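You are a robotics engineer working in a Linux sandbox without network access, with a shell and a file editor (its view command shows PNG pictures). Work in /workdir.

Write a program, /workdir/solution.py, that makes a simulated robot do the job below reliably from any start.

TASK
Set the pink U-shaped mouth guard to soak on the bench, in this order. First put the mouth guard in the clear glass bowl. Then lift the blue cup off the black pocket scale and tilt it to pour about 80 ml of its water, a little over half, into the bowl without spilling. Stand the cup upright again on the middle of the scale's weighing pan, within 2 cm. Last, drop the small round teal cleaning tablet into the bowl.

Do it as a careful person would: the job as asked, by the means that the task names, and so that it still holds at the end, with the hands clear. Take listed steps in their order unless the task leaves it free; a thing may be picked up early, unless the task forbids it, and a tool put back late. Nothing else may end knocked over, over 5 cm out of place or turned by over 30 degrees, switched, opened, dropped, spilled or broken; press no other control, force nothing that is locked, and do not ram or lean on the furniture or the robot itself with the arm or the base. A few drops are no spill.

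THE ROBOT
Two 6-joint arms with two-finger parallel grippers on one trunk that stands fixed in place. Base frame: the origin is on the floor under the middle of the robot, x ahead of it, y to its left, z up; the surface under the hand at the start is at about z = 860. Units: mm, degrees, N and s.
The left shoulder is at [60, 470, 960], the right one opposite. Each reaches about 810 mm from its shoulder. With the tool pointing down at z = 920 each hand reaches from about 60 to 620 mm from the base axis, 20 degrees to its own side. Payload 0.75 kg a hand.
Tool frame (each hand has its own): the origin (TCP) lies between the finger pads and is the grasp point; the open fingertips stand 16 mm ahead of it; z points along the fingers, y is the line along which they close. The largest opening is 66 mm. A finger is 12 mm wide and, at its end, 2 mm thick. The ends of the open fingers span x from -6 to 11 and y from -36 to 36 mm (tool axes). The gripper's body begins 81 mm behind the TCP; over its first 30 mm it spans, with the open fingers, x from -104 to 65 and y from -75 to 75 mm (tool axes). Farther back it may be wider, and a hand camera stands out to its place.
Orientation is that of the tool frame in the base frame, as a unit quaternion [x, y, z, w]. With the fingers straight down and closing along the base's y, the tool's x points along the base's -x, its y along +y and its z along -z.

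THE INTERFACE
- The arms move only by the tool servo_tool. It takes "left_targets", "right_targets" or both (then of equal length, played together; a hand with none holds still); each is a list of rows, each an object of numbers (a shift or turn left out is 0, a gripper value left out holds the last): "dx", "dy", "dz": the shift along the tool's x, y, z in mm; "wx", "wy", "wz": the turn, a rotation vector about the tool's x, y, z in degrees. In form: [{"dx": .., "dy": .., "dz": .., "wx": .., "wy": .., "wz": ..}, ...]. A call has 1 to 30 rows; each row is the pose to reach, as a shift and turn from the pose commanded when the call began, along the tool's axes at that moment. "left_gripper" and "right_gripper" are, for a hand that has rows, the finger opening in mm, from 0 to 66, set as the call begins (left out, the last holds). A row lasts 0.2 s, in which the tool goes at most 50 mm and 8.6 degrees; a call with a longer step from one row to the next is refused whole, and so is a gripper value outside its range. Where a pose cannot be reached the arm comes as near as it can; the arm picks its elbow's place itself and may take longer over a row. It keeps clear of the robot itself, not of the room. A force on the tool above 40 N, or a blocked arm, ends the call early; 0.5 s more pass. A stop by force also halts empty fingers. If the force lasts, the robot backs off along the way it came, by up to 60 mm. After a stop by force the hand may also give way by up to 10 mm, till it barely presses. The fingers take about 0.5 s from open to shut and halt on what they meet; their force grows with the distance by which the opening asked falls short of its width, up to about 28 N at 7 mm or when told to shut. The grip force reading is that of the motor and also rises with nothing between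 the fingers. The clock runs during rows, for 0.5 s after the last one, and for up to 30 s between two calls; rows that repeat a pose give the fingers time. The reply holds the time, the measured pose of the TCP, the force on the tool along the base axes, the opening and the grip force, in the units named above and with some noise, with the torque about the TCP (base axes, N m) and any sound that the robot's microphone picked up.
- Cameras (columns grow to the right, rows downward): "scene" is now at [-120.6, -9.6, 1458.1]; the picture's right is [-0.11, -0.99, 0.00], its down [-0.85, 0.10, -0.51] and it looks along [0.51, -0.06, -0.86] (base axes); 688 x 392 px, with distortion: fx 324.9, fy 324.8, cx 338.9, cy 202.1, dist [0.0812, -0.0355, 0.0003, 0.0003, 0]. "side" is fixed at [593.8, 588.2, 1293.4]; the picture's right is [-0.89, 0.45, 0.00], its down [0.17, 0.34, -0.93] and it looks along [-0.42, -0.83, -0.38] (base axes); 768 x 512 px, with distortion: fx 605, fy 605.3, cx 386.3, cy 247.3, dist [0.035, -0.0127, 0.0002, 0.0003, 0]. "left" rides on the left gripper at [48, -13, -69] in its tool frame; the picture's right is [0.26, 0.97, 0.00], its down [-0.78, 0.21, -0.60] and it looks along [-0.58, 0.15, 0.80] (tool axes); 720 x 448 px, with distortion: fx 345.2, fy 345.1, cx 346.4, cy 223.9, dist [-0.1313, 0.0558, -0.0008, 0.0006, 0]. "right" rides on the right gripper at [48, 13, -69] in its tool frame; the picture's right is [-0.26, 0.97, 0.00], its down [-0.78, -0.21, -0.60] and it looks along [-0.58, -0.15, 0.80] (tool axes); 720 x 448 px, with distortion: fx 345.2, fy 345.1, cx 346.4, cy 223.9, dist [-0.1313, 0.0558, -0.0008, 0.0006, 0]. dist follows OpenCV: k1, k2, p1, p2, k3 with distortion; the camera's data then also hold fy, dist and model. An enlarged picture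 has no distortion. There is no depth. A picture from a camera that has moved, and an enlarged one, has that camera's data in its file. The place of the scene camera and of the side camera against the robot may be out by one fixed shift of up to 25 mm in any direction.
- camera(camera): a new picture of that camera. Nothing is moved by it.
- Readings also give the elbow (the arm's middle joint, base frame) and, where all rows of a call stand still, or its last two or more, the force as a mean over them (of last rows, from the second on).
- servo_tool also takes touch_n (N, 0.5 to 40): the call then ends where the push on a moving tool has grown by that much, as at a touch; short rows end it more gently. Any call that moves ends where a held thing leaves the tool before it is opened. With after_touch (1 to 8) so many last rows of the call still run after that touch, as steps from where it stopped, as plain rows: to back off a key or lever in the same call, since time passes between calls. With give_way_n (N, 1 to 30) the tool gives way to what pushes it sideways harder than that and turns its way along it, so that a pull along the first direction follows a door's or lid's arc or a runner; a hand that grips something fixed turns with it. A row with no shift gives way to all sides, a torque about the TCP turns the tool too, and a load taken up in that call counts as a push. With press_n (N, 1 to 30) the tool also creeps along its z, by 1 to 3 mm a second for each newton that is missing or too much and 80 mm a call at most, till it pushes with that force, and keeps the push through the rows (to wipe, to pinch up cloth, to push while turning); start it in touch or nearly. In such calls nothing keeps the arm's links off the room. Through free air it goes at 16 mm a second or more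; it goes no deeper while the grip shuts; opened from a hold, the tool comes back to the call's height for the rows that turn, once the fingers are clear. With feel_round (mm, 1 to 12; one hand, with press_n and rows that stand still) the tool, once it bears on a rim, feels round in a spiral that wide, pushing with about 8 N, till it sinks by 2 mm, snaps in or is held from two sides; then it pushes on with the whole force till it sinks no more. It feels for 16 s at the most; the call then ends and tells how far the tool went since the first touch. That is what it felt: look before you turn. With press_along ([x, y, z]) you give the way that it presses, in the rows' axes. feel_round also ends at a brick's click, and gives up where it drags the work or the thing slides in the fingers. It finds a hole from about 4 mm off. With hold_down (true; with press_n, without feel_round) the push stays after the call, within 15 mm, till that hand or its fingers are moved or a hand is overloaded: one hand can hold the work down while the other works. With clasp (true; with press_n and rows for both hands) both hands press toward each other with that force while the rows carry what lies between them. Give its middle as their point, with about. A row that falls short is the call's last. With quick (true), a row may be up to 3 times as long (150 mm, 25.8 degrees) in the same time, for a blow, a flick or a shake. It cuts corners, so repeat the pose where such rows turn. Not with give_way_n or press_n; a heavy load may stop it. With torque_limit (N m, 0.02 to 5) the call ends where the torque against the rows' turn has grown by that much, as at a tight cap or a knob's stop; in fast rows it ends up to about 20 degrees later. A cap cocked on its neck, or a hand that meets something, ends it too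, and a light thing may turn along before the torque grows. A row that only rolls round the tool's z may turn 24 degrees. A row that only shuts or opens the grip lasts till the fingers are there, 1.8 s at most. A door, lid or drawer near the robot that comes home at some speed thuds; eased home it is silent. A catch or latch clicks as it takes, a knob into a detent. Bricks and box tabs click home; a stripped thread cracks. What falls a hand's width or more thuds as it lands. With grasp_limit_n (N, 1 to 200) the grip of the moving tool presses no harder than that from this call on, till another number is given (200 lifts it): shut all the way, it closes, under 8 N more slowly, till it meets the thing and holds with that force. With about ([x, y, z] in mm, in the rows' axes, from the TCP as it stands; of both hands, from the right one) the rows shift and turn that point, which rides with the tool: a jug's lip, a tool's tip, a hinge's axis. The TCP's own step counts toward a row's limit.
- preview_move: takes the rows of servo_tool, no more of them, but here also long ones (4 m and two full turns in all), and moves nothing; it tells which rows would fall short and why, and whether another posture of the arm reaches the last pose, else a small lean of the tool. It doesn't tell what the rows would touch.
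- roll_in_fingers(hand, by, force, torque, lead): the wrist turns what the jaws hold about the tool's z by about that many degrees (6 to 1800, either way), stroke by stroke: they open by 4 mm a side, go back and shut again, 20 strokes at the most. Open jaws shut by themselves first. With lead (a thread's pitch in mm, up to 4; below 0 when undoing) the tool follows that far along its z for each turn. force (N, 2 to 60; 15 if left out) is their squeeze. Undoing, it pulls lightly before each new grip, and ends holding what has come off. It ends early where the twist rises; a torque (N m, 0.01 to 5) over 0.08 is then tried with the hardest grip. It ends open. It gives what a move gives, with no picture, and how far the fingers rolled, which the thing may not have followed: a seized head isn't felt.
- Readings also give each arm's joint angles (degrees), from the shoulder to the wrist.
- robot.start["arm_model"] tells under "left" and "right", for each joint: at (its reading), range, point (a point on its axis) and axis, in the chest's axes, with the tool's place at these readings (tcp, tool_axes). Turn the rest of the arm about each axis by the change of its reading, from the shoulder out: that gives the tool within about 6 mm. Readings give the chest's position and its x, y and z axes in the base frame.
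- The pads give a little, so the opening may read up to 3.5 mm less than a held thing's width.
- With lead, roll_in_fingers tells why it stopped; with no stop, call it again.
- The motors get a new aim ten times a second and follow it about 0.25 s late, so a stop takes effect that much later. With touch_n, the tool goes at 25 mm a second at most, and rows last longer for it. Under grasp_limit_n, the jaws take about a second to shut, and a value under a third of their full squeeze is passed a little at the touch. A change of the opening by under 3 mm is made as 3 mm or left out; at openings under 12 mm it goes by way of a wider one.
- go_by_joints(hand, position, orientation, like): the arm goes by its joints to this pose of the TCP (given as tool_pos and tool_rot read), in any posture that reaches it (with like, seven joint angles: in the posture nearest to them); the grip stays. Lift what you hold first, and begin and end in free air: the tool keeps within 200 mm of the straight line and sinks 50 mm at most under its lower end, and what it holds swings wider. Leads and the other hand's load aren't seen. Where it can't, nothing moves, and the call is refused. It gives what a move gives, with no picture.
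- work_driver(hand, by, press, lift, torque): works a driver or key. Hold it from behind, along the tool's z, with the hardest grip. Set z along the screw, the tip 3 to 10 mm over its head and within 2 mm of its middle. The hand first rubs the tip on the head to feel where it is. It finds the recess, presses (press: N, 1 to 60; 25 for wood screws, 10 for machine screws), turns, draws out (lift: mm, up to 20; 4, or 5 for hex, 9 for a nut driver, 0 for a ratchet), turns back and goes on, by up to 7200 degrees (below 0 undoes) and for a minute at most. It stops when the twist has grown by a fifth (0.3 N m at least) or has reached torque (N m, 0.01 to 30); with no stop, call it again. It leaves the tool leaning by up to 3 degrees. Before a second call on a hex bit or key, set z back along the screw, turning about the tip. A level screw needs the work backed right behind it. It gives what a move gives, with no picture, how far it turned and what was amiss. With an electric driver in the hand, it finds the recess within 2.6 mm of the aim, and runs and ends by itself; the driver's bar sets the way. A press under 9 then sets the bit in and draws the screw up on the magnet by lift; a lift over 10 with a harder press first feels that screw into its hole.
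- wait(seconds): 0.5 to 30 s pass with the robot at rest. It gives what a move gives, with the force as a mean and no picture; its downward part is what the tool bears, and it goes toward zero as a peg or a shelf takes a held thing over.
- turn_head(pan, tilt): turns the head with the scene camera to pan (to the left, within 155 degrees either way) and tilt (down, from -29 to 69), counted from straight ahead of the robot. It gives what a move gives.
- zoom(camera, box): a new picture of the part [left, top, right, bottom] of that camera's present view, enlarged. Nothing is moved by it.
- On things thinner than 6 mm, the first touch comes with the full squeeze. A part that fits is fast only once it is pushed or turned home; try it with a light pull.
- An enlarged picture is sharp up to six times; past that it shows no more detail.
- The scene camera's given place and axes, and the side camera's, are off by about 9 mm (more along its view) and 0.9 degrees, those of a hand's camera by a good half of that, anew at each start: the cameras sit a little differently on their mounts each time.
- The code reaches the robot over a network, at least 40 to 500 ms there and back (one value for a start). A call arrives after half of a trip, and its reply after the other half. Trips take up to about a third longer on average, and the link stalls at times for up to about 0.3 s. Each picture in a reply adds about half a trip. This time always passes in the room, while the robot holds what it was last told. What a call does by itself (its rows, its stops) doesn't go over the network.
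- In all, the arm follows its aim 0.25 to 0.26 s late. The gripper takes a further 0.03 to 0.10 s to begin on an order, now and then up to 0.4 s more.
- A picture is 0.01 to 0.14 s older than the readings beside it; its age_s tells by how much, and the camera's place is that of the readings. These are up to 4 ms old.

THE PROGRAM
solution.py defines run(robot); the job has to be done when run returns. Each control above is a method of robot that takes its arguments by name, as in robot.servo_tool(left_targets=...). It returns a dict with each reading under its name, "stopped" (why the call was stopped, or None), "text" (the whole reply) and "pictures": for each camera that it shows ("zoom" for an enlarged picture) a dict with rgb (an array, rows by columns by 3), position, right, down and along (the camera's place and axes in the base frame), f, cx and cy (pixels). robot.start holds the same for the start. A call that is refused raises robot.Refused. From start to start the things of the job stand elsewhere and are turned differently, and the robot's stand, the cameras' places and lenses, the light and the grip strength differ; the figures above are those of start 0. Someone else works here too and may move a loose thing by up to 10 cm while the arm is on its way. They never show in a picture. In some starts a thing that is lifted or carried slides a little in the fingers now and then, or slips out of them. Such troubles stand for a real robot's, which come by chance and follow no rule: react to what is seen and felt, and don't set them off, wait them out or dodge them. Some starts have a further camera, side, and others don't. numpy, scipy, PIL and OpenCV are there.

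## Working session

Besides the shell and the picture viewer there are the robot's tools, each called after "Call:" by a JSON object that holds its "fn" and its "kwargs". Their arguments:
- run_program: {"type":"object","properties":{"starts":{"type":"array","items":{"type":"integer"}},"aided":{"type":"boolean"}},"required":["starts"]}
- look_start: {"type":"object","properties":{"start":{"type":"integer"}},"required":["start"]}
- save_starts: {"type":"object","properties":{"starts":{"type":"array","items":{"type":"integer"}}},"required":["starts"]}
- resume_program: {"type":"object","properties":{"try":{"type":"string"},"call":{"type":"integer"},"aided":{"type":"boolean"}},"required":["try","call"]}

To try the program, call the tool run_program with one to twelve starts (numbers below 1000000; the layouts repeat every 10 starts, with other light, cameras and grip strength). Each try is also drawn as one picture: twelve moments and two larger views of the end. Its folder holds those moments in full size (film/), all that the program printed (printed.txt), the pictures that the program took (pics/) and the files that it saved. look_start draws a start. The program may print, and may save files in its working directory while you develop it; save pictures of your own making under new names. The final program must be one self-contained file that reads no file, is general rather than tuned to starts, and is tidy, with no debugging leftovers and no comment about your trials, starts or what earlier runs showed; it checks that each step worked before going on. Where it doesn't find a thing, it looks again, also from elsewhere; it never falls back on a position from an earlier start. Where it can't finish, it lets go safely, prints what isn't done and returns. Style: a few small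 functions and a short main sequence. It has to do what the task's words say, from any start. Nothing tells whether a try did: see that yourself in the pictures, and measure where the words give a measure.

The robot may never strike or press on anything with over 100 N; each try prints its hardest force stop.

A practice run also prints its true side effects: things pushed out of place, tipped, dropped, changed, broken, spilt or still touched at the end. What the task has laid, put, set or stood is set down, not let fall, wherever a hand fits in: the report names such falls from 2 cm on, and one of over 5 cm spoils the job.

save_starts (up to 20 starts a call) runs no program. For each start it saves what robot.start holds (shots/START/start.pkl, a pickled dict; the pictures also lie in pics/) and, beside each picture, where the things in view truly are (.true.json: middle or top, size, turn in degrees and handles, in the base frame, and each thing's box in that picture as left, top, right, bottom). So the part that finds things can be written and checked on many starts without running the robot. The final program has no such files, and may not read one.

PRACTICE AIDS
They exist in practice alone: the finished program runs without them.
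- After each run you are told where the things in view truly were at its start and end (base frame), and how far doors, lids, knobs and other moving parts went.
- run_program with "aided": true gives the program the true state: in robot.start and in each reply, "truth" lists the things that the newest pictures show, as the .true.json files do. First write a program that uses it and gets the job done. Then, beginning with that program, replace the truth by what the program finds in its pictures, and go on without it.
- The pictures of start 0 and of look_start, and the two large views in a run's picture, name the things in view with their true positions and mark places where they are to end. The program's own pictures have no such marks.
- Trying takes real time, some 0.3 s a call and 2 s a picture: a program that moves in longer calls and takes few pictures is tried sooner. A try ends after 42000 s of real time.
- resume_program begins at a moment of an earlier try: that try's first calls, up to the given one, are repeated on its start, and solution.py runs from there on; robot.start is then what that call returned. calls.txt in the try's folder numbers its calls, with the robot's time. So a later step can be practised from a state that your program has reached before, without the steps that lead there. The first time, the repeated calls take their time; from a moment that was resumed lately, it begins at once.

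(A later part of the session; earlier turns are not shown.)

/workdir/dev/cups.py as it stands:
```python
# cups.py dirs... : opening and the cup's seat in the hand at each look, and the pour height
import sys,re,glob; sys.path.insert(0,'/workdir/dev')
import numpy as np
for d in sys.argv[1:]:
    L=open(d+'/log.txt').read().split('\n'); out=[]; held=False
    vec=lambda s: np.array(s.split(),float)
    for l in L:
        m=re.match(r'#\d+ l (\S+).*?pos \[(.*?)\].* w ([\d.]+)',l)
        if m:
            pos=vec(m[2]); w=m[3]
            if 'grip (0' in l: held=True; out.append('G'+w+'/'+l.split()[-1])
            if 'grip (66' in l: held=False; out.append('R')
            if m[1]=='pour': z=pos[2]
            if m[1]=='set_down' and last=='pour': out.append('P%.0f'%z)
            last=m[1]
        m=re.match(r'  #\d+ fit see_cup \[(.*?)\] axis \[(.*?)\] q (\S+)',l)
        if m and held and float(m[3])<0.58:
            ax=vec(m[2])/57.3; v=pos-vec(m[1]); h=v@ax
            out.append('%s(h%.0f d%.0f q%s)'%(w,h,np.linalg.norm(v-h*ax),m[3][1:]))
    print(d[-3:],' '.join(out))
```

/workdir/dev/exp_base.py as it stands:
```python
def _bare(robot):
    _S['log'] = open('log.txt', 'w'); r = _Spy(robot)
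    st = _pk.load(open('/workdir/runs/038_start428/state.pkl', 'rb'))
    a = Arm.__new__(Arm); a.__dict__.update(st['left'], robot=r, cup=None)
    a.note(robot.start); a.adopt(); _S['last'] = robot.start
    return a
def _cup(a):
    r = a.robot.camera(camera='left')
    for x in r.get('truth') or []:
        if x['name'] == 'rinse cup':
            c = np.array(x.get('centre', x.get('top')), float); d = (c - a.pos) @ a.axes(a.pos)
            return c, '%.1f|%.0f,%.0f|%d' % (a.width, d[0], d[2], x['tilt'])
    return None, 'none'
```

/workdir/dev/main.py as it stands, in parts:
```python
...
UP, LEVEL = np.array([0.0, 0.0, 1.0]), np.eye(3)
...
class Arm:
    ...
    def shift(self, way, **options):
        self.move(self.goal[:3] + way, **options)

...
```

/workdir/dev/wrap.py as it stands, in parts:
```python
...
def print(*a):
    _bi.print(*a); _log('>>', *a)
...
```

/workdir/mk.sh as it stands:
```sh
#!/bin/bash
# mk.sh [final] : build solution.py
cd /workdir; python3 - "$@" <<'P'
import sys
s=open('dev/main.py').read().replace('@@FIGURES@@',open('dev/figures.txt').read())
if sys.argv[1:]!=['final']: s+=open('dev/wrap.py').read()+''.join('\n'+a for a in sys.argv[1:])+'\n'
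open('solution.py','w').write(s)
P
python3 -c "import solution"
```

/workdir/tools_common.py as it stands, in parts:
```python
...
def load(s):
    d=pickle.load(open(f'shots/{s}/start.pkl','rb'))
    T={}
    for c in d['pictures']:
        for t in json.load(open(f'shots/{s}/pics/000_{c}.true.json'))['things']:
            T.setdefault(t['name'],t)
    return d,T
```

```bash
cd /workdir/runs; python3 ../dev/cups.py 061*; awk '/l grip \(0/{f=1} f' 061_start751/log.txt | cut -c1-150 | head -52
```

```text
750 G55.8/14.5 55.8(h23 d16 q.27) 55.8(h23 d16 q.29) 55.8(h23 d16 q.26) 55.8(h24 d16 q.28) 55.8(h29 d15 q.24) 55.8(h24 d15 q.25) 55.8(h24 d15 q.24) 55.8(h24 d15 q.26) 55.8(h24 d15 q.24) 55.8(h24 d15 q.26) 55.8(h24 d15 q.30) 55.8(h24 d15 q.31) 55.8(h24 d15 q.32) 55.8(h24 d15 q.29) 55.8(h33 d14 q.28) 55.8(h24 d15 q.26) 55.8(h24 d15 q.30) 55.8(h25 d15 q.31) 55.8(h24 d15 q.30) 55.8(h25 d15 q.31) P950 55.8(h23 d16 q.26) 55.8(h23 d16 q.25) 55.8(h24 d16 q.27) 55.8(h24 d15 q.25) 55.8(h24 d15 q.26) R
751 G56.4/15.6 60.5(h18 d29 q.09) 60.5(h21 d28 q.06) 60.5(h25 d21 q.05) 60.5(h28 d28 q.07) 60.5(h30 d24 q.08) 60.5(h30 d31 q.06) 60.5(h37 d25 q.07) 60.5(h35 d31 q.13) 60.5(h38 d26 q.15) 60.5(h46 d29 q.07) 60.5(h49 d25 q.08) 60.5(h48 d25 q.15) 60.5(h51 d25 q.08) 60.5(h62 d21 q.08) 60.5(h63 d16 q.05) 60.5(h62 d20 q.10) 60.5(h68 d23 q.08) 60.5(h71 d21 q.08) 60.5(h72 d18 q.07) 60.5(h30 d31 q.12) 60.5(h33 d25 q.14) 60.5(h39 d27 q.13) 60.5(h43 d26 q.15) 60.5(h45 d26 q.15) 60.5(h34 d25 q.13) 60.5(h37 d26 q.13) 60.5(h40 d27 q.12) 60.5(h43 d26 q.14) 60.5(h46 d27 q.12) R
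752 G57.1/13.5 57.1(h23 d16 q.33) 57.1(h25 d16 q.33) 57.1(h25 d16 q.34) 57.1(h25 d16 q.34) 57.1(h25 d16 q.35) 57.1(h22 d22 q.26) 57.1(h25 d15 q.37) 57.1(h25 d15 q.37) 57.1(h25 d15 q.36) 57.1(h25 d15 q.38) 57.1(h25 d15 q.38) 57.1(h25 d15 q.38) 57.1(h25 d15 q.38) 57.1(h25 d15 q.38) 57.1(h25 d15 q.38) 57.1(h25 d16 q.39) 57.1(h25 d16 q.39) 57.1(h25 d16 q.40) 57.1(h25 d16 q.39) 57.1(h25 d16 q.39) P935 57.1(h25 d16 q.35) 57.1(h25 d16 q.36) 57.1(h25 d16 q.36) 57.1(h25 d16 q.36) 57.1(h25 d16 q.35) R
753 G57.1/16.1 57.1(h20 d18 q.30) 57.1(h21 d18 q.28) 57.1(h22 d18 q.26) 57.1(h21 d18 q.26) 57.1(h28 d17 q.23) 57.1(h20 d18 q.30) 57.1(h21 d18 q.30) 57.1(h21 d18 q.26) 57.1(h21 d18 q.26) 57.1(h22 d18 q.27) 57.0(h22 d20 q.29) 57.0(h22 d20 q.30) 57.0(h24 d19 q.25) 57.0(h23 d19 q.30) 57.0(h24 d19 q.27) 56.4(h25 d23 q.26) 56.4(h25 d23 q.25) 56.4(h25 d23 q.25) 56.4(h25 d23 q.25) 56.4(h25 d23 q.24) P946 56.1(h25 d24 q.23) 56.1(h26 d24 q.23) 56.1(h26 d24 q.23) 56.1(h26 d24 q.23) 56.1(h31 d24 q.23) R
754 G57.0/16.9 57.0(h22 d16 q.28) 57.0(h22 d16 q.28) 57.0(h23 d16 q.26) 57.0(h23 d16 q.28) 57.0(h23 d16 q.28) 57.0(h23 d16 q.28) 57.0(h24 d16 q.28) 57.0(h25 d15 q.28) 57.0(h24 d15 q.28) 57.0(h25 d15 q.27) 57.0(h24 d16 q.34) 57.0(h24 d16 q.34) 57.0(h24 d16 q.32) 57.0(h25 d16 q.34) 57.0(h25 d16 q.33) 57.0(h24 d16 q.32) 57.0(h24 d16 q.33) 57.0(h24 d16 q.33) 57.0(h24 d16 q.33) 57.0(h24 d16 q.33) P954 57.0(h23 d16 q.26) 57.0(h23 d16 q.27) 57.0(h24 d16 q.27) 57.0(h25 d15 q.26) 57.0(h24 d16 q.28) R
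755 G57.4/15.3 57.3(h24 d16 q.33) 57.3(h24 d16 q.33) 57.3(h24 d16 q.33) 57.3(h25 d16 q.35) 57.3(h33 d15 q.32) 57.3(h24 d16 q.35) 57.3(h25 d16 q.31) 57.3(h25 d16 q.30) 57.3(h25 d16 q.29) 57.3(h25 d16 q.33) 57.3(h25 d16 q.33) 57.3(h25 d16 q.33) 57.3(h25 d16 q.35) 57.3(h25 d16 q.33) 57.3(h25 d16 q.35) 57.3(h25 d16 q.31) 57.3(h24 d16 q.31) 57.3(h25 d16 q.33) 57.3(h25 d16 q.32) 57.3(h25 d16 q.33) P950 57.3(h24 d16 q.35) 57.3(h25 d16 q.33) 57.3(h24 d16 q.35) 57.3(h25 d16 q.34) 57.3(h25 d16 q.35) R
756 G56.2/15.3 56.0(h23 d21 q.17) 56.0(h23 d21 q.16) 56.0(h28 d21 q.17) 56.0(h28 d21 q.17) 56.0(h34 d20 q.17) 56.0(h23 d21 q.14) 56.0(h25 d21 q.14) 56.0(h27 d20 q.16) 56.0(h26 d21 q.16) 56.0(h32 d20 q.15) 56.0(h25 d23 q.14) 56.0(h28 d23 q.15) 56.0(h26 d23 q.15) 56.0(h34 d22 q.15) 56.0(h31 d23 q.15) 56.0(h25 d26 q.16) 56.0(h28 d26 q.16) 56.0(h30 d25 q.16) 56.0(h33 d25 q.17) 56.0(h31 d25 q.16) P939 56.2(h30 d22 q.13) 56.2(h33 d22 q.13) 56.2(h32 d22 q.14) 56.2(h38 d22 q.13) 56.2(h41 d21 q.13) 56.2(h40 d20 q.10) R
757 G57.4/13.5 57.4(h24 d17 q.33) 57.4(h25 d17 q.32) 57.4(h25 d17 q.32) 57.4(h25 d17 q.33) 57.4(h25 d17 q.31) 57.4(h24 d17 q.33) 57.4(h25 d17 q.30) 57.4(h25 d17 q.29) 57.4(h25 d17 q.29) 57.4(h25 d17 q.30) 57.4(h24 d17 q.38) 57.4(h25 d17 q.33) 57.4(h25 d17 q.34) 57.4(h25 d17 q.34) 57.4(h25 d17 q.35) 57.4(h24 d17 q.38) 57.4(h25 d17 q.37) 57.4(h25 d17 q.37) 57.4(h25 d17 q.37) 57.4(h25 d17 q.37) P940 57.4(h24 d17 q.34) 57.4(h24 d17 q.33) 57.4(h25 d17 q.32) 57.4(h25 d17 q.32) 57.4(h25 d17 q.32) R
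758 G55.7/14.8 R G56.3/13.1 55.7(h25 d18 q.38) 55.7(h25 d18 q.38) 55.7(h25 d18 q.38) 55.7(h25 d18 q.38) 55.7(h25 d18 q.37) 55.7(h25 d18 q.37) 55.7(h25 d18 q.37) 55.7(h25 d18 q.37) 55.7(h25 d18 q.38) 55.7(h25 d18 q.38) 55.7(h26 d18 q.41) 55.7(h26 d18 q.40) 55.7(h26 d18 q.41) 55.7(h26 d18 q.40) 55.7(h26 d18 q.40) 55.4(h25 d18 q.38) 55.4(h25 d18 q.40) 55.4(h25 d18 q.39) 55.4(h25 d18 q.39) 55.4(h25 d18 q.37) P950 55.4(h25 d18 q.35) 55.4(h25 d18 q.35) 55.4(h25 d18 q.35) 55.4(h25 d18 q.35) 55.4(h25 d18 q.35) R
759 G56.8/15.9 55.8(h24 d17 q.36) 55.8(h24 d17 q.37) 55.8(h24 d17 q.37) 55.8(h24 d17 q.38) 55.8(h24 d17 q.38) 55.8(h24 d16 q.35) 55.8(h24 d16 q.35) 55.8(h24 d16 q.35) 55.8(h24 d16 q.36) 55.8(h24 d16 q.35) 55.8(h24 d17 q.38) 55.8(h24 d17 q.39) 55.8(h24 d17 q.38) 55.8(h24 d17 q.39) 55.8(h24 d17 q.39) 55.8(h24 d17 q.40) 55.8(h24 d17 q.40) 55.8(h24 d17 q.40) 55.8(h24 d17 q.40) 55.8(h24 d17 q.40) P938 55.4(h24 d22 q.27) 55.4(h24 d22 q.28) 55.4(h25 d22 q.25) 55.4(h25 d22 q.26) 55.4(h27 d21 q.28) R
#75 l grip (0, 16) pos [495.4 199.5 907. ] w 56.4 sq 15.6
#77 l lift pos [ 496.2  197.7 1017.9] att [33.9 -1. ] lag [-3.   0.3 26.7] w 60.5 F [  1.  -2. -12.]
  #79 fit see_cup [477.4 218.8 999.4] axis [-0.3  1.9 57.3] q 0.09
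  #79 fit see_cup [478.4 217.9 996.1] axis [-0.9  1.3 57.3] q 0.06
  #79 fit see_cup [488.  216.3 992.7] axis [ 1.4  2.4 57.2] q 0.05
  #79 fit see_cup [478.  217.8 989.3] axis [-0.1  2.3 57.3] q 0.07
  #79 fit see_cup [480.  214.2 987.2] axis [-0.6  1.8 57.3] q 0.08
  #79 fit see_cup [477.1 221.9 987.3] axis [ 0.2  0.4 57.3] q 0.06
  #79 fit see_cup [479.5 215.2 980.3] axis [ 0.2  1.2 57.3] q 0.07
  #79 fit see_cup [479.7 221.1 981.3] axis [-4.   1.3 57.1] q 0.13
  #79 fit see_cup [481.3 217.2 978.3] axis [-3.7  0.5 57.2] q 0.15
  #79 fit see_cup [478.4 220.5 971.3] axis [ 0.2  0.8 57.3] q 0.07
  #79 fit see_cup [480.2 216.4 968.3] axis [ 0.1  0.5 57.3] q 0.08
  #79 fit see_cup [482.6 216.8 969.3] axis [-3.6 -0.  57.2] q 0.15
  #79 fit see_cup [480.1 215.9 966.3] axis [ 0.2  0.9 57.3] q 0.08
  #79 fit see_cup [483.4 211.3 955.4] axis [-0.8  1.6 57.3] q 0.08
  #79 fit see_cup [491.1 211.4 954.2] axis [ 1.2  1.6 57.3] q 0.05
  #79 fit see_cup [483.4 211.4 955.4] axis [-0.8  1.4 57.3] q 0.10
  #79 fit see_cup [482.1 213.  949.2] axis [-0.3  2.3 57.3] q 0.08
  #79 fit see_cup [481.9 212.9 946.6] axis [ 0.7  0.4 57.3] q 0.08
  #79 fit see_cup [491.2 214.3 945.8] axis [ 1.8  0.9 57.3] q 0.07
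>> Trouble in pouring the water and standing the cup back: the cup has slid down in the fingers.
  #81 fit see_cup [478.9 221.6 986.3] axis [-4.   1.1 57.2] q 0.12
  #81 fit see_cup [481.6 214.3 983.3] axis [-4.2  1.9 57.1] q 0.14
  #81 fit see_cup [482.1 215.6 976.3] axis [-4.7  3.5 57. ] q 0.13
  #81 fit see_cup [482.3 216.3 973.3] axis [-4.   1.1 57.2] q 0.15
  #81 fit see_cup [483.  215.1 970.3] axis [-4.5  3.  57. ] q 0.15
#82 l set_down pos [ 496.1  198.2 1019. ] att [33.9 -1. ] lag [-2.9 -0.2 26.6] w 60.5 F [ -0.  -2. -11.]
#83 l set_down pos [ 497.1  199.7 1021.1] att [35.  0.] lag [-3.9 -1.7 24.5] w 60.5 F [ -0.  -1. -10.]
#84 l set_down pos [ 484.2  211.4 1017.7] att [35.  0.] lag [-4.2  2.1 19. ] w 60.5 F [16. -7. -2.]
  #85 patch scale' [422.8 221.2] [24.8 52.9]
  #86 patch scale' [422.6 220.6] [21.9 51.2]
  grams 0
  #87 fit see_cup [470.  229.4 982.2] axis [-4.8  0.4 57.1] q 0.13
  #87 fit see_cup [470.  230.8 979.2] axis [-4.6 -0.3 57.1] q 0.13
  #87 fit see_cup [470.  232.2 976.3] axis [-4.8  0.3 57.1] q 0.12
  #87 fit see_cup [471.  230.5 973.3] axis [-4.8  0.3 57.1] q 0.14
  #87 fit see_cup [470.8 232.6 970.3] axis [-4.7 -0.  57.1] q 0.12
#88 l set_down pos [503.1 196.  959.8] att [37.6 -7.5] lag [-4.   0.2 -5.6] w 60.5 F [-10.   5.   6.]
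#89 l set_down pos [503.5 191.  955.6] att [37.6 -7.5] lag [ -8.5   5.3 -27.1] w 60.5 F [ 6. -3. 19.]
#90 l set_down pos [502.5 189.2 946.9] att [37.6 -7.5] lag [-11.9  12.3 -48.8] w 61.0 F [ 4. -7. 32.]
   STOPPED stopped in row 7 (left hand): the force on the tool passed its limit at 40 N (the readings are from after the 
#91 l set_down pos [501.7 193.8 931. ] att [30.8 -5.3] lag [0. 0. 0.] w 57.5 F [-2.  1.  1.]
>> Trouble in pouring the water and standing the cup back: the left arm was held up.
#94 l grip (66,) pos [501.7 193.9 931. ] w 65.9 sq 0.0
#95 l stand pos [501.9 191.2 932.5] att [30.8 -5.3] lag [ -0.2   2.6 -16.3] w 65.9 F [-11.   2.  12.]
#96 l stand pos [502.3 201.  934.5] att [30.8 -5.3] lag [ -9.4   6.5 -34.6] w 65.9 F [ 7. -3. 23.]
#97 l stand pos [480.1 219.5 898.9] att [30.8 -5.3] lag [ -6.3   4.6 -16.2] w 65.9 F [ 9. -6.  9.]
#98 l stand pos [465.9 232.3 900. ] att [30.8 -5.3] lag [-0.  4.  4.] w 65.9 F [12. -4. -5.]
#99 l stand pos [459.6 251.2 920.9] att [30.8 -5.3] lag [-1.   1.9  7.3] w 65.9 F [13. -4. -8.]
#100 l clear pos [422.6 292.6 944.3] att [30.8 -5.3] lag [-0.4  1.8  3.9] w 65.9 F [13. -6. -6.]
#101 l clear pos [ 399.3  314.2 1052. ] att [30.8 -5.3] lag [ 2.5 -0.   8. ] w 65.9 F [ 1. -4. -9.]
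```

```bash
cd /workdir/runs; awk '/l __init__/{f=1} f' 061_start758/log.txt | cut -c1-170 | head -62
```

```text
#57 l __init__ pos [ 404.8  203.  1075. ] att [90.  0.] lag [ 0.5 -2.6  4.1] w 66.1 F [-15.  12. -10.]
#58 l __init__ pos [400.9 207.  999.9] att [48.  0.] lag [-0.2  2.3 14.2] w 66.1 F [13. -9.  1.]
  #59 fit see_cup [453.2 132.5 891.6] axis [-1.4  3.3 57.2] q 0.97
#60 l __init__ pos [407.  215.  956.3] att [35. 12.] lag [ 2.1  4.  -0.5] w 66.1 F [ 1. -1.  6.]
#61 l __init__ pos [407.8 217.1 954.6] att [35.  0.] lag [1.3 1.9 1.2] w 66.1 F [-1.  0.  5.]
  #62 fit see_cup [453.5 146.6 884.5] axis [-0.5  1.9 57.3] q 0.83
#63 l __init__ pos [419.  210.9 926.6] att [33.1 -0.6] lag [-1.2  0.9  1. ] w 66.1 F [ 2. -1.  6.]
  #64 fit see_cup [451.2 148.4 880.7] axis [ 0.5  0.4 57.3] q 0.81
#65 l __init__ pos [419.2 197.7 912.4] att [34.9 -0.8] lag [ 3.1 -0.8  4.4] w 66.1 F [-11.   6.   2.]
  #66 fit see_cup [451.3 148.1 880.9] axis [ 0.3  0.8 57.3] q 0.79
#67 l __init__ pos [429.7 184.3 910.6] att [34.9 -0.8] lag [ 3.5 -0.4  4.7] w 66.1 F [-10.   7.   1.]
  #68 fit see_cup [450.5 147.4 881.2] axis [ 0.2  0.9 57.3] q 0.74
#69 l __init__ pos [434.9 173.8 907.6] att [34.9 -0.8] lag [ 4.  -0.5  4.3] w 66.1 F [-11.   8.   3.]
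  #70 fit see_cup [449.8 147.1 881.1] axis [ 0.3  0.9 57.3] q 0.58
#71 l __init__ pos [443.7 158.5 904.4] att [34.9 -0.8] lag [ 4.  -1.5  6. ] w 66.1 F [-9.  7.  4.]
#72 l __init__ pos [451.5 142.9 906.7] att [34.9 -0.8] lag [ 4.4 -0.8  5.4] w 66.1 F [-11.   8.   2.]
#73 l __init__ pos [459.8 131.9 906.9] att [34.9 -0.8] lag [ 3.6 -1.1  4.7] w 66.1 F [-11.   9.   2.]
#75 l grip (0, 16) pos [460.  130.5 907.1] w 55.7 sq 14.8
   STOPPED stopped in row 14 (left hand): the held thing left the tool; the commanded pose is now the measured one
   TEXT stopped in row 14 (left hand): the held thing left the tool; the commanded pose is now the measured one
#77 l lift pos [ 462.7  129.6 1023.5] att [36.6 -2.2] lag [0. 0. 0.] w 0.0 F [ 1. -2.  1.]
>> Trouble in pouring the water and standing the cup back: the left arm was held up.
#80 l grip (66,) pos [ 462.9  129.9 1023.2] w 65.5 sq 0.1
#81 l stand pos [ 465.1  130.1 1023. ] att [36.6 -2.2] lag [-2.6 -0.9  2.4] w 65.5 F [11. -4.  1.]
#82 l stand pos [ 454.7  139.  1017.5] att [36.6 -2.2] lag [-1.6  1.8 10.1] w 65.5 F [ 15. -10.   1.]
#83 l stand pos [ 449.6  155.5 1028.7] att [36.6 -2.2] lag [-3.4  1.8  7.5] w 65.5 F [ 13. -10.  -1.]
#84 l stand pos [ 437.1  170.8 1030. ] att [36.6 -2.2] lag [-1.6  2.2  6.7] w 65.5 F [14. -9.  1.]
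#85 l stand pos [ 429.1  190.3 1034.3] att [36.6 -2.2] lag [-2.8  2.1  5.5] w 65.5 F [12. -9. -1.]
#86 l clear pos [ 414.9  213.2 1055.7] att [36.6 -2.2] lag [-2.1  2.3  4.3] w 65.5 F [12. -8.  1.]
#87 l park pos [ 295.   467.9 1149.5] att [90.  0.] lag [5.1 2.1 0.5] w 65.5 F [ -9.  -1. -12.]
  #88 patch scale' [385.3 132.5] [23.7 52.8]
  #89 patch scale' [384.8 132.3] [21.4 51.4]
  grams 193
  #91 fit see_cup [448.4  90.6 878. ] axis [-1.  -0.3 57.3] q 0.85
  #92 fit see_bowl [417.9 -64.8 860. ] axis [-0.   0.1 57.3] q 0.94
  #93 fit see_bowl [417.2 -64.9 860.1] axis [-0.1  0.2 57.3] q 0.81
#94 l __init__ pos [ 403.8  184.  1081.5] att [90.  0.] lag [ 1.3 -3.3 -3.5] w 65.5 F [-15.  12. -11.]
#95 l __init__ pos [ 421.7  187.7 1006.6] att [48.  0.] lag [-1.   2.   6.4] w 65.5 F [14. -9.  1.]
  #96 fit see_cup [447.7 108.3 892. ] axis [-1.1  3.5 57.2] q 0.82
#97 l __init__ pos [407.1 193.9 957.5] att [35. 12.] lag [-1.6  2.  -9.1] w 65.5 F [ 0. -3.  6.]
#98 l __init__ pos [407.3 194.8 955.6] att [35.  0.] lag [-1.8  1.1 -7.2] w 65.5 F [ 1. -2.  4.]
  #99 fit see_cup [450.2 124.3 884.7] axis [-0.5  1.9 57.3] q 0.84
#100 l __init__ pos [415.7 188.9 928.5] att [33.  -0.5] lag [-1.9  1.3 -9. ] w 65.5 F [ 0. -2.  6.]
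  #101 fit see_cup [448.4 125.3 881.5] axis [ 0.6  0.4 57.3] q 0.95
#102 l __init__ pos [419.7 177.4 912.6] att [34.9 -0.9] lag [ 1.  -2.2 -5.1] w 65.5 F [-10.   8.   1.]
  #103 fit see_cup [448.  126.  881.7] axis [ 0.3  0.8 57.3] q 0.77
#104 l __init__ pos [428.8 163.3 910.4] att [34.9 -0.9] lag [ 0.4 -2.1 -3.9] w 65.5 F [-10.   7.   2.]
  #105 fit see_cup [447.4 125.4 881.7] axis [ 0.4  1.  57.3] q 0.72
#106 l __init__ pos [433.7 153.3 907.7] att [34.9 -0.9] lag [ 0.  -3.1 -3.8] w 65.5 F [-10.   8.   3.]
  #107 fit see_cup [446.6 124.9 881.8] axis [ 0.4  1.1 57.3] q 0.59
#108 l __init__ pos [441.2 135.  906.3] att [34.9 -0.9] lag [-0.2 -2.7 -3.4] w 65.5 F [-9.  8.  4.]
#109 l __init__ pos [449.7 121.3 907.1] att [34.9 -0.9] lag [-1.4 -2.7 -3.7] w 65.8 F [-12.   8.   3.]
#110 l __init__ pos [454.3 108.7 907.1] att [34.9 -0.9] lag [-0.5 -2.4 -4. ] w 65.5 F [-11.  10.   3.]
#112 l grip (0, 16) pos [454.3 107.5 906.9] w 56.3 sq 13.1
#114 l lift pos [ 455.2  107.3 1016.9] att [34.9 -0.9] lag [-1.4 -1.  21.2] w 55.7 F [  1.  -1. -10.]
  #116 fit see_cup [445.9 125.4 993.5] axis [ 3.5 -4.1 57. ] q 0.38
  #116 fit see_cup [445.9 125.4 993.5] axis [ 3.4 -4.2 57. ] q 0.38
  #116 fit see_cup [445.9 125.4 993.5] axis [ 3.4 -4.1 57. ] q 0.38
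  #116 fit see_cup [445.9 125.4 993.5] axis [ 3.5 -4.2 57. ] q 0.38
  #116 fit see_cup [445.9 125.4 993.5] axis [ 3.5 -4.2 57. ] q 0.37
#117 l follow pos [ 407.7  119.1 1001.8] att [35.  0.] lag [-2.2  0.3 12.1] w 55.7 F [16. -9. -3.]
  #118 fit see_bowl [417.7 -65.  860.1] axis [ 0.   0.1 57.3] q 0.90
```

```bash
cd /workdir/runs; ls 061_start751/*.pkl | sed -n 20,40p | xargs -n1 basename | tr '\n' ' '; python3 ../dev/show.py 3 520 061_start751/v070* 061_start751/v079* 061_start751/v085* 061_start756/v070* 061_start756/v079* 061_start756/v088*  061_start753/v079* 061_start753/v096* 061_start758/v070*; awk '/l __init__/{f=1} f' 061_start751/log.txt | cut -c1-170 | head -18;  awk '/l __init__/{f=1} f' 061_start756/log.txt | cut -c1-170 | sed -n 12,21p
```

```text
v052_find_patches.pkl v052_read_display.pkl v054_see_cup.pkl v055_see_bowl.pkl v056_see_bowl.pkl v059_see_cup.pkl v062_see_cup.pkl v064_see_cup.pkl v066_see_cup.pkl v068_see_cup.pkl v070_see_cup.pkl v079_see_cup.pkl v081_see_cup.pkl v085_find_patches.pkl v086_find_patches.pkl v086_read_display.pkl v087_see_cup.pkl v103_find_patches.pkl v104_find_patches.pkl v104_read_display.pkl v106_see_cup.pkl #57 l __init__ pos [ 430.7  283.8 1076.4] att [90.  0.] lag [-1.  -1.6  1.9] w 65.9 F [-15.   8.  -8.]
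#58 l __init__ pos [ 427.5  287.5 1003.6] att [48.  0.] lag [-4.   2.6  9.7] w 65.9 F [14. -4.  2.]
  #59 fit see_cup [476.8 212.9 874.3] axis [ 1.4  0.7 57.3] q 0.93
#60 l __init__ pos [418.4 288.1 937.4] att [35. 12.] lag [-4.6  1.9 -3.4] w 65.9 F [ 2. -3.  6.]
#61 l __init__ pos [418.8 288.6 937.5] att [35.  0.] lag [-5.   1.4 -3.5] w 65.9 F [ 0. -0.  5.]
  #62 fit see_cup [482.7 211.2 884.1] axis [ 0.1  1.4 57.3] q 0.93
#63 l __init__ pos [432.5 271.3 918.8] att [33.9 -1.1] lag [ 0.4 -1.4  3.9] w 65.9 F [-11.   4.   4.]
  #64 fit see_cup [483.2 213.3 883.9] axis [-0.1  1.4 57.3] q 0.87
#65 l __init__ pos [448.2 255.7 920.5] att [33.9 -1. ] lag [ 0.9 -0.   2.3] w 65.9 F [-12.   5.   2.]
  #66 fit see_cup [482.2 213.1 882.8] axis [ 0.1  1.4 57.3] q 0.79
#67 l __init__ pos [457.6 248.3 911. ] att [33.9 -1. ] lag [-0.7 -1.8  4.1] w 65.9 F [-10.   5.   4.]
  #68 fit see_cup [482.9 214.4 882.6] axis [-0.2  1.5 57.3] q 0.77
#69 l __init__ pos [463.  236.8 910.9] att [33.9 -1. ] lag [ 0.3 -0.1  1.8] w 65.9 F [-11.   5.   3.]
  #70 fit see_cup [482.6 213.6 882.5] axis [-0.1  1.6 57.3] q 0.69
#71 l __init__ pos [475.6 223.4 907.1] att [33.9 -1. ] lag [-0.3 -0.6  2.2] w 65.9 F [-11.   7.   4.]
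#72 l __init__ pos [485.5 211.4 907.7] att [33.9 -1. ] lag [-0.7 -1.6  2.1] w 65.9 F [-13.   7.   3.]
#73 l __init__ pos [494.8 200.1 907.5] att [33.9 -1. ] lag [-1.6 -2.1  2.1] w 65.9 F [-12.   7.   2.]
#75 l grip (0, 16) pos [495.4 199.5 907. ] w 56.4 sq 15.6
  #68 fit see_cup [442.5  76.3 883.2] axis [ 1.3  2.3 57.2] q 0.69
#69 l __init__ pos [430.3 105.  909.5] att [33.3 -2.5] lag [ 2.4 -2.1  0.3] w 66.0 F [-12.  10.   4.]
  #70 fit see_cup [442.3  76.8 883.2] axis [ 1.3  2.4 57.2] q 0.55
#71 l __init__ pos [437.6  88.2 907.7] att [33.3 -2.5] lag [ 2.2 -2.5  0.8] w 66.0 F [-12.  11.   2.]
#72 l __init__ pos [443.9  73.  907.7] att [33.3 -2.5] lag [ 2.2 -2.3  1.3] w 66.0 F [-11.  12.   3.]
#73 l __init__ pos [449.6  59.9 908.5] att [33.3 -2.5] lag [ 2.3 -1.8  0.9] w 66.0 F [-12.  12.   3.]
#75 l grip (0, 16) pos [450.5  59.3 908.4] w 56.2 sq 15.3
#77 l lift pos [ 451.6   58.6 1015.4] att [33.3 -2.5] lag [ 0.3 -0.5 29. ] w 56.0 F [ -2.  -0. -12.]
  #79 fit see_cup [439.8  78.9 994.4] axis [ 6.  -3.6 56.9] q 0.17
  #79 fit see_cup [439.8  78.9 995.1] axis [ 5.9 -3.5 56.9] q 0.16
```

View /tmp/m.png

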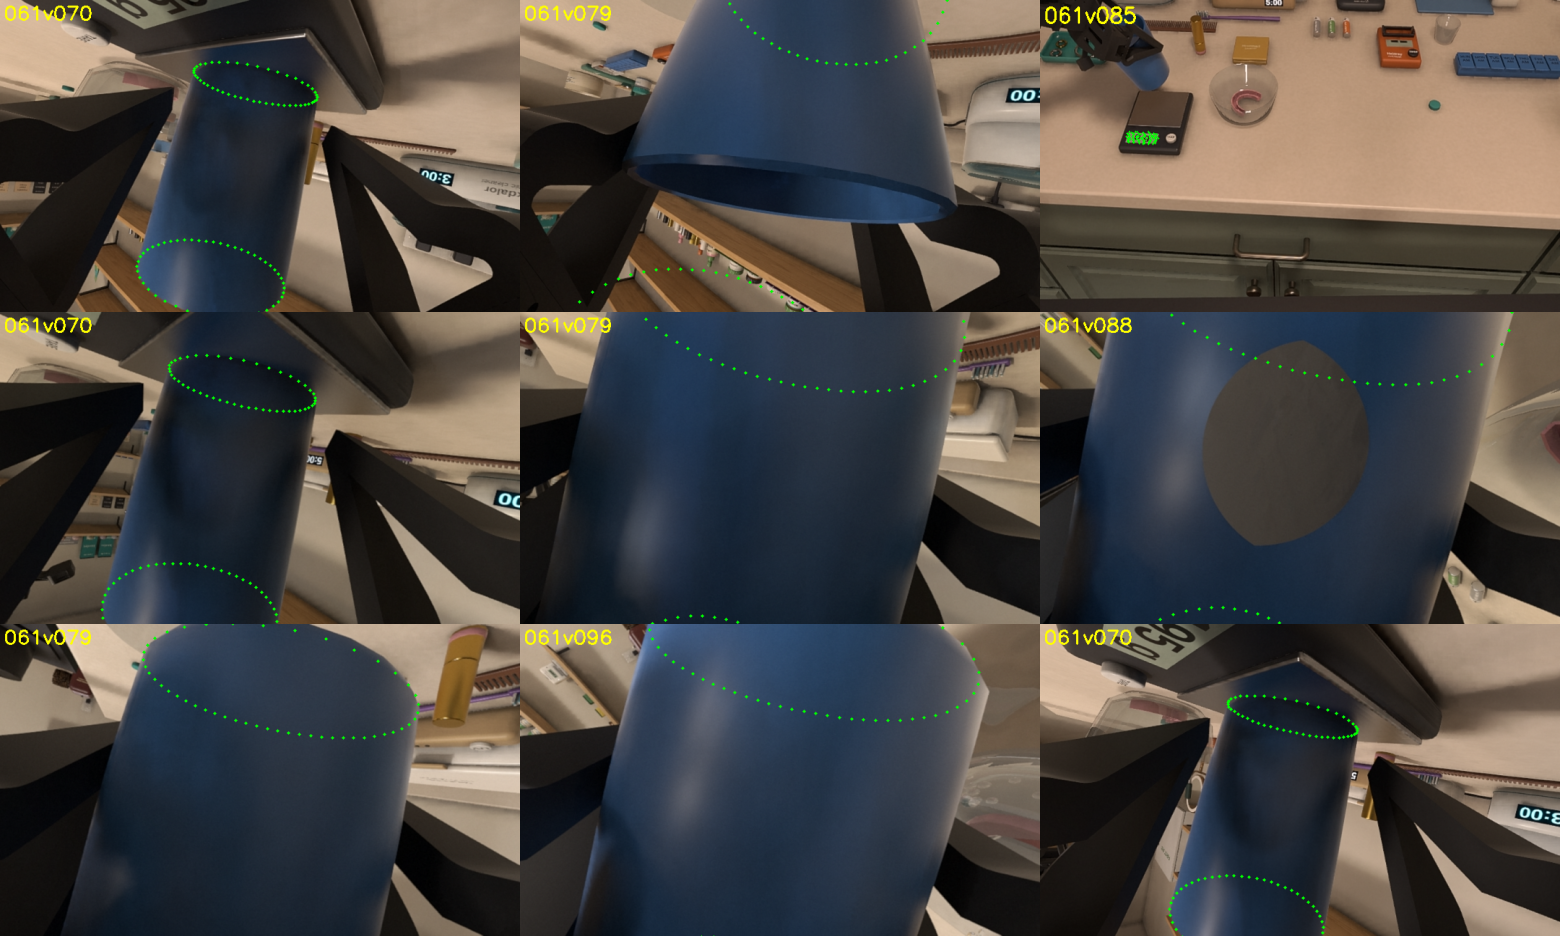

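```bash
cd /workdir; cat dev/exp_base.py dev/exp_grip3.py; sed -n 73,80p runs/061_start751/calls.txt; sed -n 73,80p runs/061_start758/calls.txt; ls runs/061_start758/film; python3 -c "
import json,glob
print(json.dumps([x for x in (lambda d: d if isinstance(d,list) else list(d.values())[0])(json.load(open(glob.glob('shots/*/pics/*scene*.true.json')[0]))) if 'rinse' in x['name']]))"
```

```text
def _bare(robot):
    _S['log'] = open('log.txt', 'w'); r = _Spy(robot)
    st = _pk.load(open('/workdir/runs/038_start428/state.pkl', 'rb'))
    a = Arm.__new__(Arm); a.__dict__.update(st['left'], robot=r, cup=None)
    a.note(robot.start); a.adopt(); _S['last'] = robot.start
    return a
def _cup(a):
    r = a.robot.camera(camera='left')
    for x in r.get('truth') or []:
        if x['name'] == 'rinse cup':
            c = np.array(x.get('centre', x.get('top')), float); d = (c - a.pos) @ a.axes(a.pos)
            return c, '%.1f|%.0f,%.0f|%d' % (a.width, d[0], d[2], x['tilt'])
    return None, 'none'
def run(robot):
    a = _bare(robot)
    if DEPTH: a.shift(a.axes(a.pos) @ [DEPTH, 0, 0], step=5)
    if RISE: a.steer(a.pos + RISE * UP, step=5)
    out = [_cup(a)[1]]
    a.grip(*GRIP); out += ['sq %.0f' % a.squeeze, _cup(a)[1]]
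    try:
        a.shift(135 * UP, step=10); out.append('z%.0f ' % a.pos[2] + _cup(a)[1])
        for i in range(N):
            a.move(a.goal[:3] + np.array([-100, -75, 0]) * (-1) ** i, step=15); out.append(_cup(a)[1])
    except Trouble as t:
        out.append('LOST z%.0f ' % a.pos[2] + _cup(a)[1])
    print('  '.join(out))
73 93.8 s servo_tool
74 95.3 s servo_tool
75 96.8 s wait
76 98.1 s wait
77 101.7 s servo_tool
78 103.0 s wait
79 103.2 s camera
80 104.9 s wait
73 110.6 s servo_tool
74 112.1 s servo_tool
75 113.8 s wait
76 115.2 s wait
77 120.2 s servo_tool
78 121.7 s wait
79 123.2 s servo_tool
80 124.9 s wait
00_0s.png
01_16s.png
02_42s.png
03_62s.png
04_84s.png
05_101s.png
06_128s.png
07_156s.png
08_187s.png
09_223s.png
10_278s.png
11_316s.pngTraceback (most recent call last):
  File "<string>", line 3, in <module>
    print(json.dumps([x for x in (lambda d: d if isinstance(d,list) else list(d.values())[0])(json.load(open(glob.glob('shots/*/pics/*scene*.true.json')[0]))) if 'rinse' in x['name']]))
                                 ~~~~~~~~~~~~~~~~~~~~~~~~~~~~~~~~~~~~~~~~~~~~~~~~~~~~~~~~~~~~^^^^^^^^^^^^^^^^^^^^^^^^^^^^^^^^^^^^^^^^^^^^^^^^^^^^^^^^^^^^^^^^^
TypeError: 'float' object is not iterable
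```

```bash
cd /workdir; ls runs/038_start428/state.pkl; cat > dev/exp_lift.py <<'P'
def run(robot):
    a = _bare(robot)
    out = [_cup(a)[1]]
    try:
        for up in STEPS:
            a.shift(up * UP, step=10); c, s = _cup(a); out.append('z%.0f cup%.0f ' % (a.pos[2], c[2] - 927) + s)
    except Trouble as t:
        out.append('LOST z%.0f ' % a.pos[2] + _cup(a)[1])
    print('\n'.join(out))
P
./mk.sh "$(cat dev/exp_base.py dev/exp_lift.py)" "STEPS=[25,15,15,20,20,20,20]"
```

```text
runs/038_start428/state.pkl
```

Call:
{"fn": "resume_program", "kwargs": {"try": "061_start758", "call": 76, "aided": true}}

```text
start 758: the program ran to its end; ended at 131 s after 13 calls; force stops 0; side effects: spilled 4 ml or g; rinse cup is still touched; something was spilt; picture: runs/062_start758/film.png
truly, at the start (base frame, mm): mouth guard middle [281.0, -207.0, 865.0], turned 0.0 degrees; glass blending bowl middle [417.0, -36.0, 885.0], turned 127.0 degrees; rinse cup middle [444.0, 135.0, 927.0], turned -96.0 degrees; pocket scale pan top [444.0, 135.0, 879.0], turned -96.0 degrees; cleaning tablet middle [441.0, -192.0, 864.0], turned -107.0 degrees; tare button middle [377.0, 108.0, 879.0], slid to -0.0 (shut 0.0, open 3.0); pocket scale middle [424.0, 137.0, 869.0], turned -96.0 degrees; lipstick cap middle [609.0, 79.0, 910.0], turned -96.0 degrees; lipstick middle [609.0, 79.0, 893.0], turned -96.0 degrees; bronzer compact lid middle [599.0, -21.0, 872.0], turned to -0.0 degrees (shut 0.0, open 120.0); bronzer compact middle [599.0, -21.0, 864.0], turned -96.0 degrees; battery test button middle [557.0, -325.0, 883.0], slid to -0.0 (shut 0.0, open 3.0)
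truly, at the end (base frame, mm): mouth guard middle [415.0, -42.0, 870.0], turned 134.0 degrees; glass blending bowl middle [414.0, -39.0, 885.0], turned 126.0 degrees; rinse cup middle [441.0, 139.0, 934.0], turned -100.0 degrees; pocket scale pan top [444.0, 135.0, 879.0], turned -96.0 degrees; cleaning tablet middle [441.0, -192.0, 864.0], turned -107.0 degrees; pocket scale middle [424.0, 137.0, 869.0], turned -96.0 degrees; tare button middle [377.0, 108.0, 879.0], slid to -0.0 (shut 0.0, open 3.0); lipstick cap middle [609.0, 79.0, 910.0], turned -96.0 degrees; lipstick middle [609.0, 79.0, 893.0], turned -96.0 degrees; bronzer compact lid middle [599.0, -21.0, 872.0], turned to -0.0 degrees (shut 0.0, open 120.0); bronzer compact middle [599.0, -21.0, 864.0], turned -96.0 degrees; comb middle [690.0, 131.0, 862.0], turned -6.0 degrees; bangle middle [621.0, 296.0, 867.0], turned -96.0 degrees; jewelry dish middle [623.0, 318.0, 868.0], turned -96.0 degrees; toothbrush middle [707.0, 7.0, 868.0], turned -6.0 degrees; silver ring middle [609.0, 360.0, 867.0], turned -96.0 degrees
truly, parts that move: tare button slides from 0 (shut) to 3 (open) mm: -0 at the start, -0 to -0 on the way, -0 at the end; bronzer compact lid turns from 0 (shut) to 120 (open) degrees: -0 at the start, -0 to -0 on the way, -0 at the end; battery test button slides from 0 (shut) to 3 (open) mm: -0 at the start, -0 to -0 on the way, -0 at the end; wednesday morning lid turns from 0 (shut) to 110 (open) degrees: -0 at the start, -0 to -0 on the way, -0 at the end; tuesday morning lid turns from 0 (shut) to 110 (open) degrees: -0 at the start, -0 to -0 on the way, -0 at the end; thursday morning lid turns from 0 (shut) to 110 (open) degrees: -0 at the start, -0 to -0 on the way, -0 at the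 end; monday morning lid turns from 0 (shut) to 110 (open) degrees: -0 at the start, -0 to -0 on the way, -0 at the end; friday morning lid turns from 0 (shut) to 110 (open) degrees: -0 at the start, -0 to -0 on the way, -0 at the end
55.7|-8,20|0
z909 cup1 55.7|-8,19|3
z926 cup1 57.7|-9,2|2
z937 cup12 57.7|-9,2|2
z957 cup31 57.7|-9,1|2
z984 cup7 53.6|-17,-50|34
LOST z1006 10.1|-18,-72|23
```

Call:
{"fn": "resume_program", "kwargs": {"try": "061_start751", "call": 76, "aided": true}}

```text
start 751: the program ran to its end; ended at 111 s after 15 calls; force stops 0; side effects: rinse cup is still touched; picture: runs/063_start751/film.png
truly, at the start (base frame, mm): mouth guard middle [395.0, -142.0, 865.0], turned 158.0 degrees; glass blending bowl middle [491.0, 72.0, 885.0], turned 76.0 degrees; rinse cup middle [478.0, 217.0, 927.0], turned -94.0 degrees; pocket scale pan top [478.0, 217.0, 879.0], turned -94.0 degrees; cleaning tablet middle [492.0, -259.0, 864.0], turned 76.0 degrees; tare button middle [412.0, 187.0, 879.0], slid to -0.0 (shut 0.0, open 3.0); pocket scale middle [458.0, 218.0, 869.0], turned -94.0 degrees; lipstick cap middle [645.0, 165.0, 910.0], turned -94.0 degrees; lipstick middle [645.0, 165.0, 893.0], turned -94.0 degrees; bronzer compact lid middle [638.0, 65.0, 872.0], turned to -0.0 degrees (shut 0.0, open 120.0); bronzer compact middle [638.0, 65.0, 864.0], turned -94.0 degrees; battery test button middle [605.0, -240.0, 883.0], slid to -0.0 (shut 0.0, open 3.0)
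truly, at the end (base frame, mm): mouth guard middle [500.0, 74.0, 870.0], turned 144.0 degrees; glass blending bowl middle [491.0, 72.0, 885.0], turned 76.0 degrees; rinse cup middle [483.0, 215.0, 997.0], turned -94.0 degrees; pocket scale pan top [478.0, 217.0, 879.0], turned -94.0 degrees; cleaning tablet middle [492.0, -259.0, 864.0], turned 76.0 degrees; pocket scale middle [458.0, 218.0, 869.0], turned -94.0 degrees; tare button middle [412.0, 187.0, 879.0], slid to -0.0 (shut 0.0, open 3.0); lipstick cap middle [645.0, 165.0, 910.0], turned -94.0 degrees; lipstick middle [645.0, 165.0, 893.0], turned -94.0 degrees; bronzer compact lid middle [638.0, 65.0, 872.0], turned to -0.0 degrees (shut 0.0, open 120.0); bronzer compact middle [638.0, 65.0, 864.0], turned -94.0 degrees; comb middle [724.0, 220.0, 862.0], turned -4.0 degrees; bangle middle [650.0, 383.0, 867.0], turned -94.0 degrees; jewelry dish middle [651.0, 405.0, 868.0], turned -94.0 degrees; toothbrush middle [745.0, 97.0, 868.0], turned -4.0 degrees; silver ring middle [636.0, 447.0, 867.0], turned -94.0 degrees
truly, parts that move: tare button slides from 0 (shut) to 3 (open) mm: -0 at the start, -0 to -0 on the way, -0 at the end; bronzer compact lid turns from 0 (shut) to 120 (open) degrees: -0 at the start, -0 to -0 on the way, -0 at the end; battery test button slides from 0 (shut) to 3 (open) mm: -0 at the start, -0 to -0 on the way, -0 at the end; saturday morning lid turns from 0 (shut) to 110 (open) degrees: -0 at the start, -0 to -0 on the way, -0 at the end; friday morning lid turns from 0 (shut) to 110 (open) degrees: -0 at the start, -0 to -0 on the way, -0 at the end; thursday morning lid turns from 0 (shut) to 110 (open) degrees: -0 at the start, -0 to -0 on the way, -0 at the end;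 wednesday morning lid turns from 0 (shut) to 110 (open) degrees: -0 at the start, -0 to -0 on the way, -0 at the end; tuesday morning lid turns from 0 (shut) to 110 (open) degrees: -0 at the start, -0 to -0 on the way, -0 at the end
56.4|-19,20|0
z909 cup3 56.4|-19,21|2
z924 cup19 56.4|-18,22|2
z939 cup34 56.4|-18,22|2
z960 cup10 60.5|-23,-23|11
z980 cup31 60.5|-22,-22|11
z1000 cup51 60.5|-22,-22|11
z1018 cup70 60.5|-22,-21|11
```

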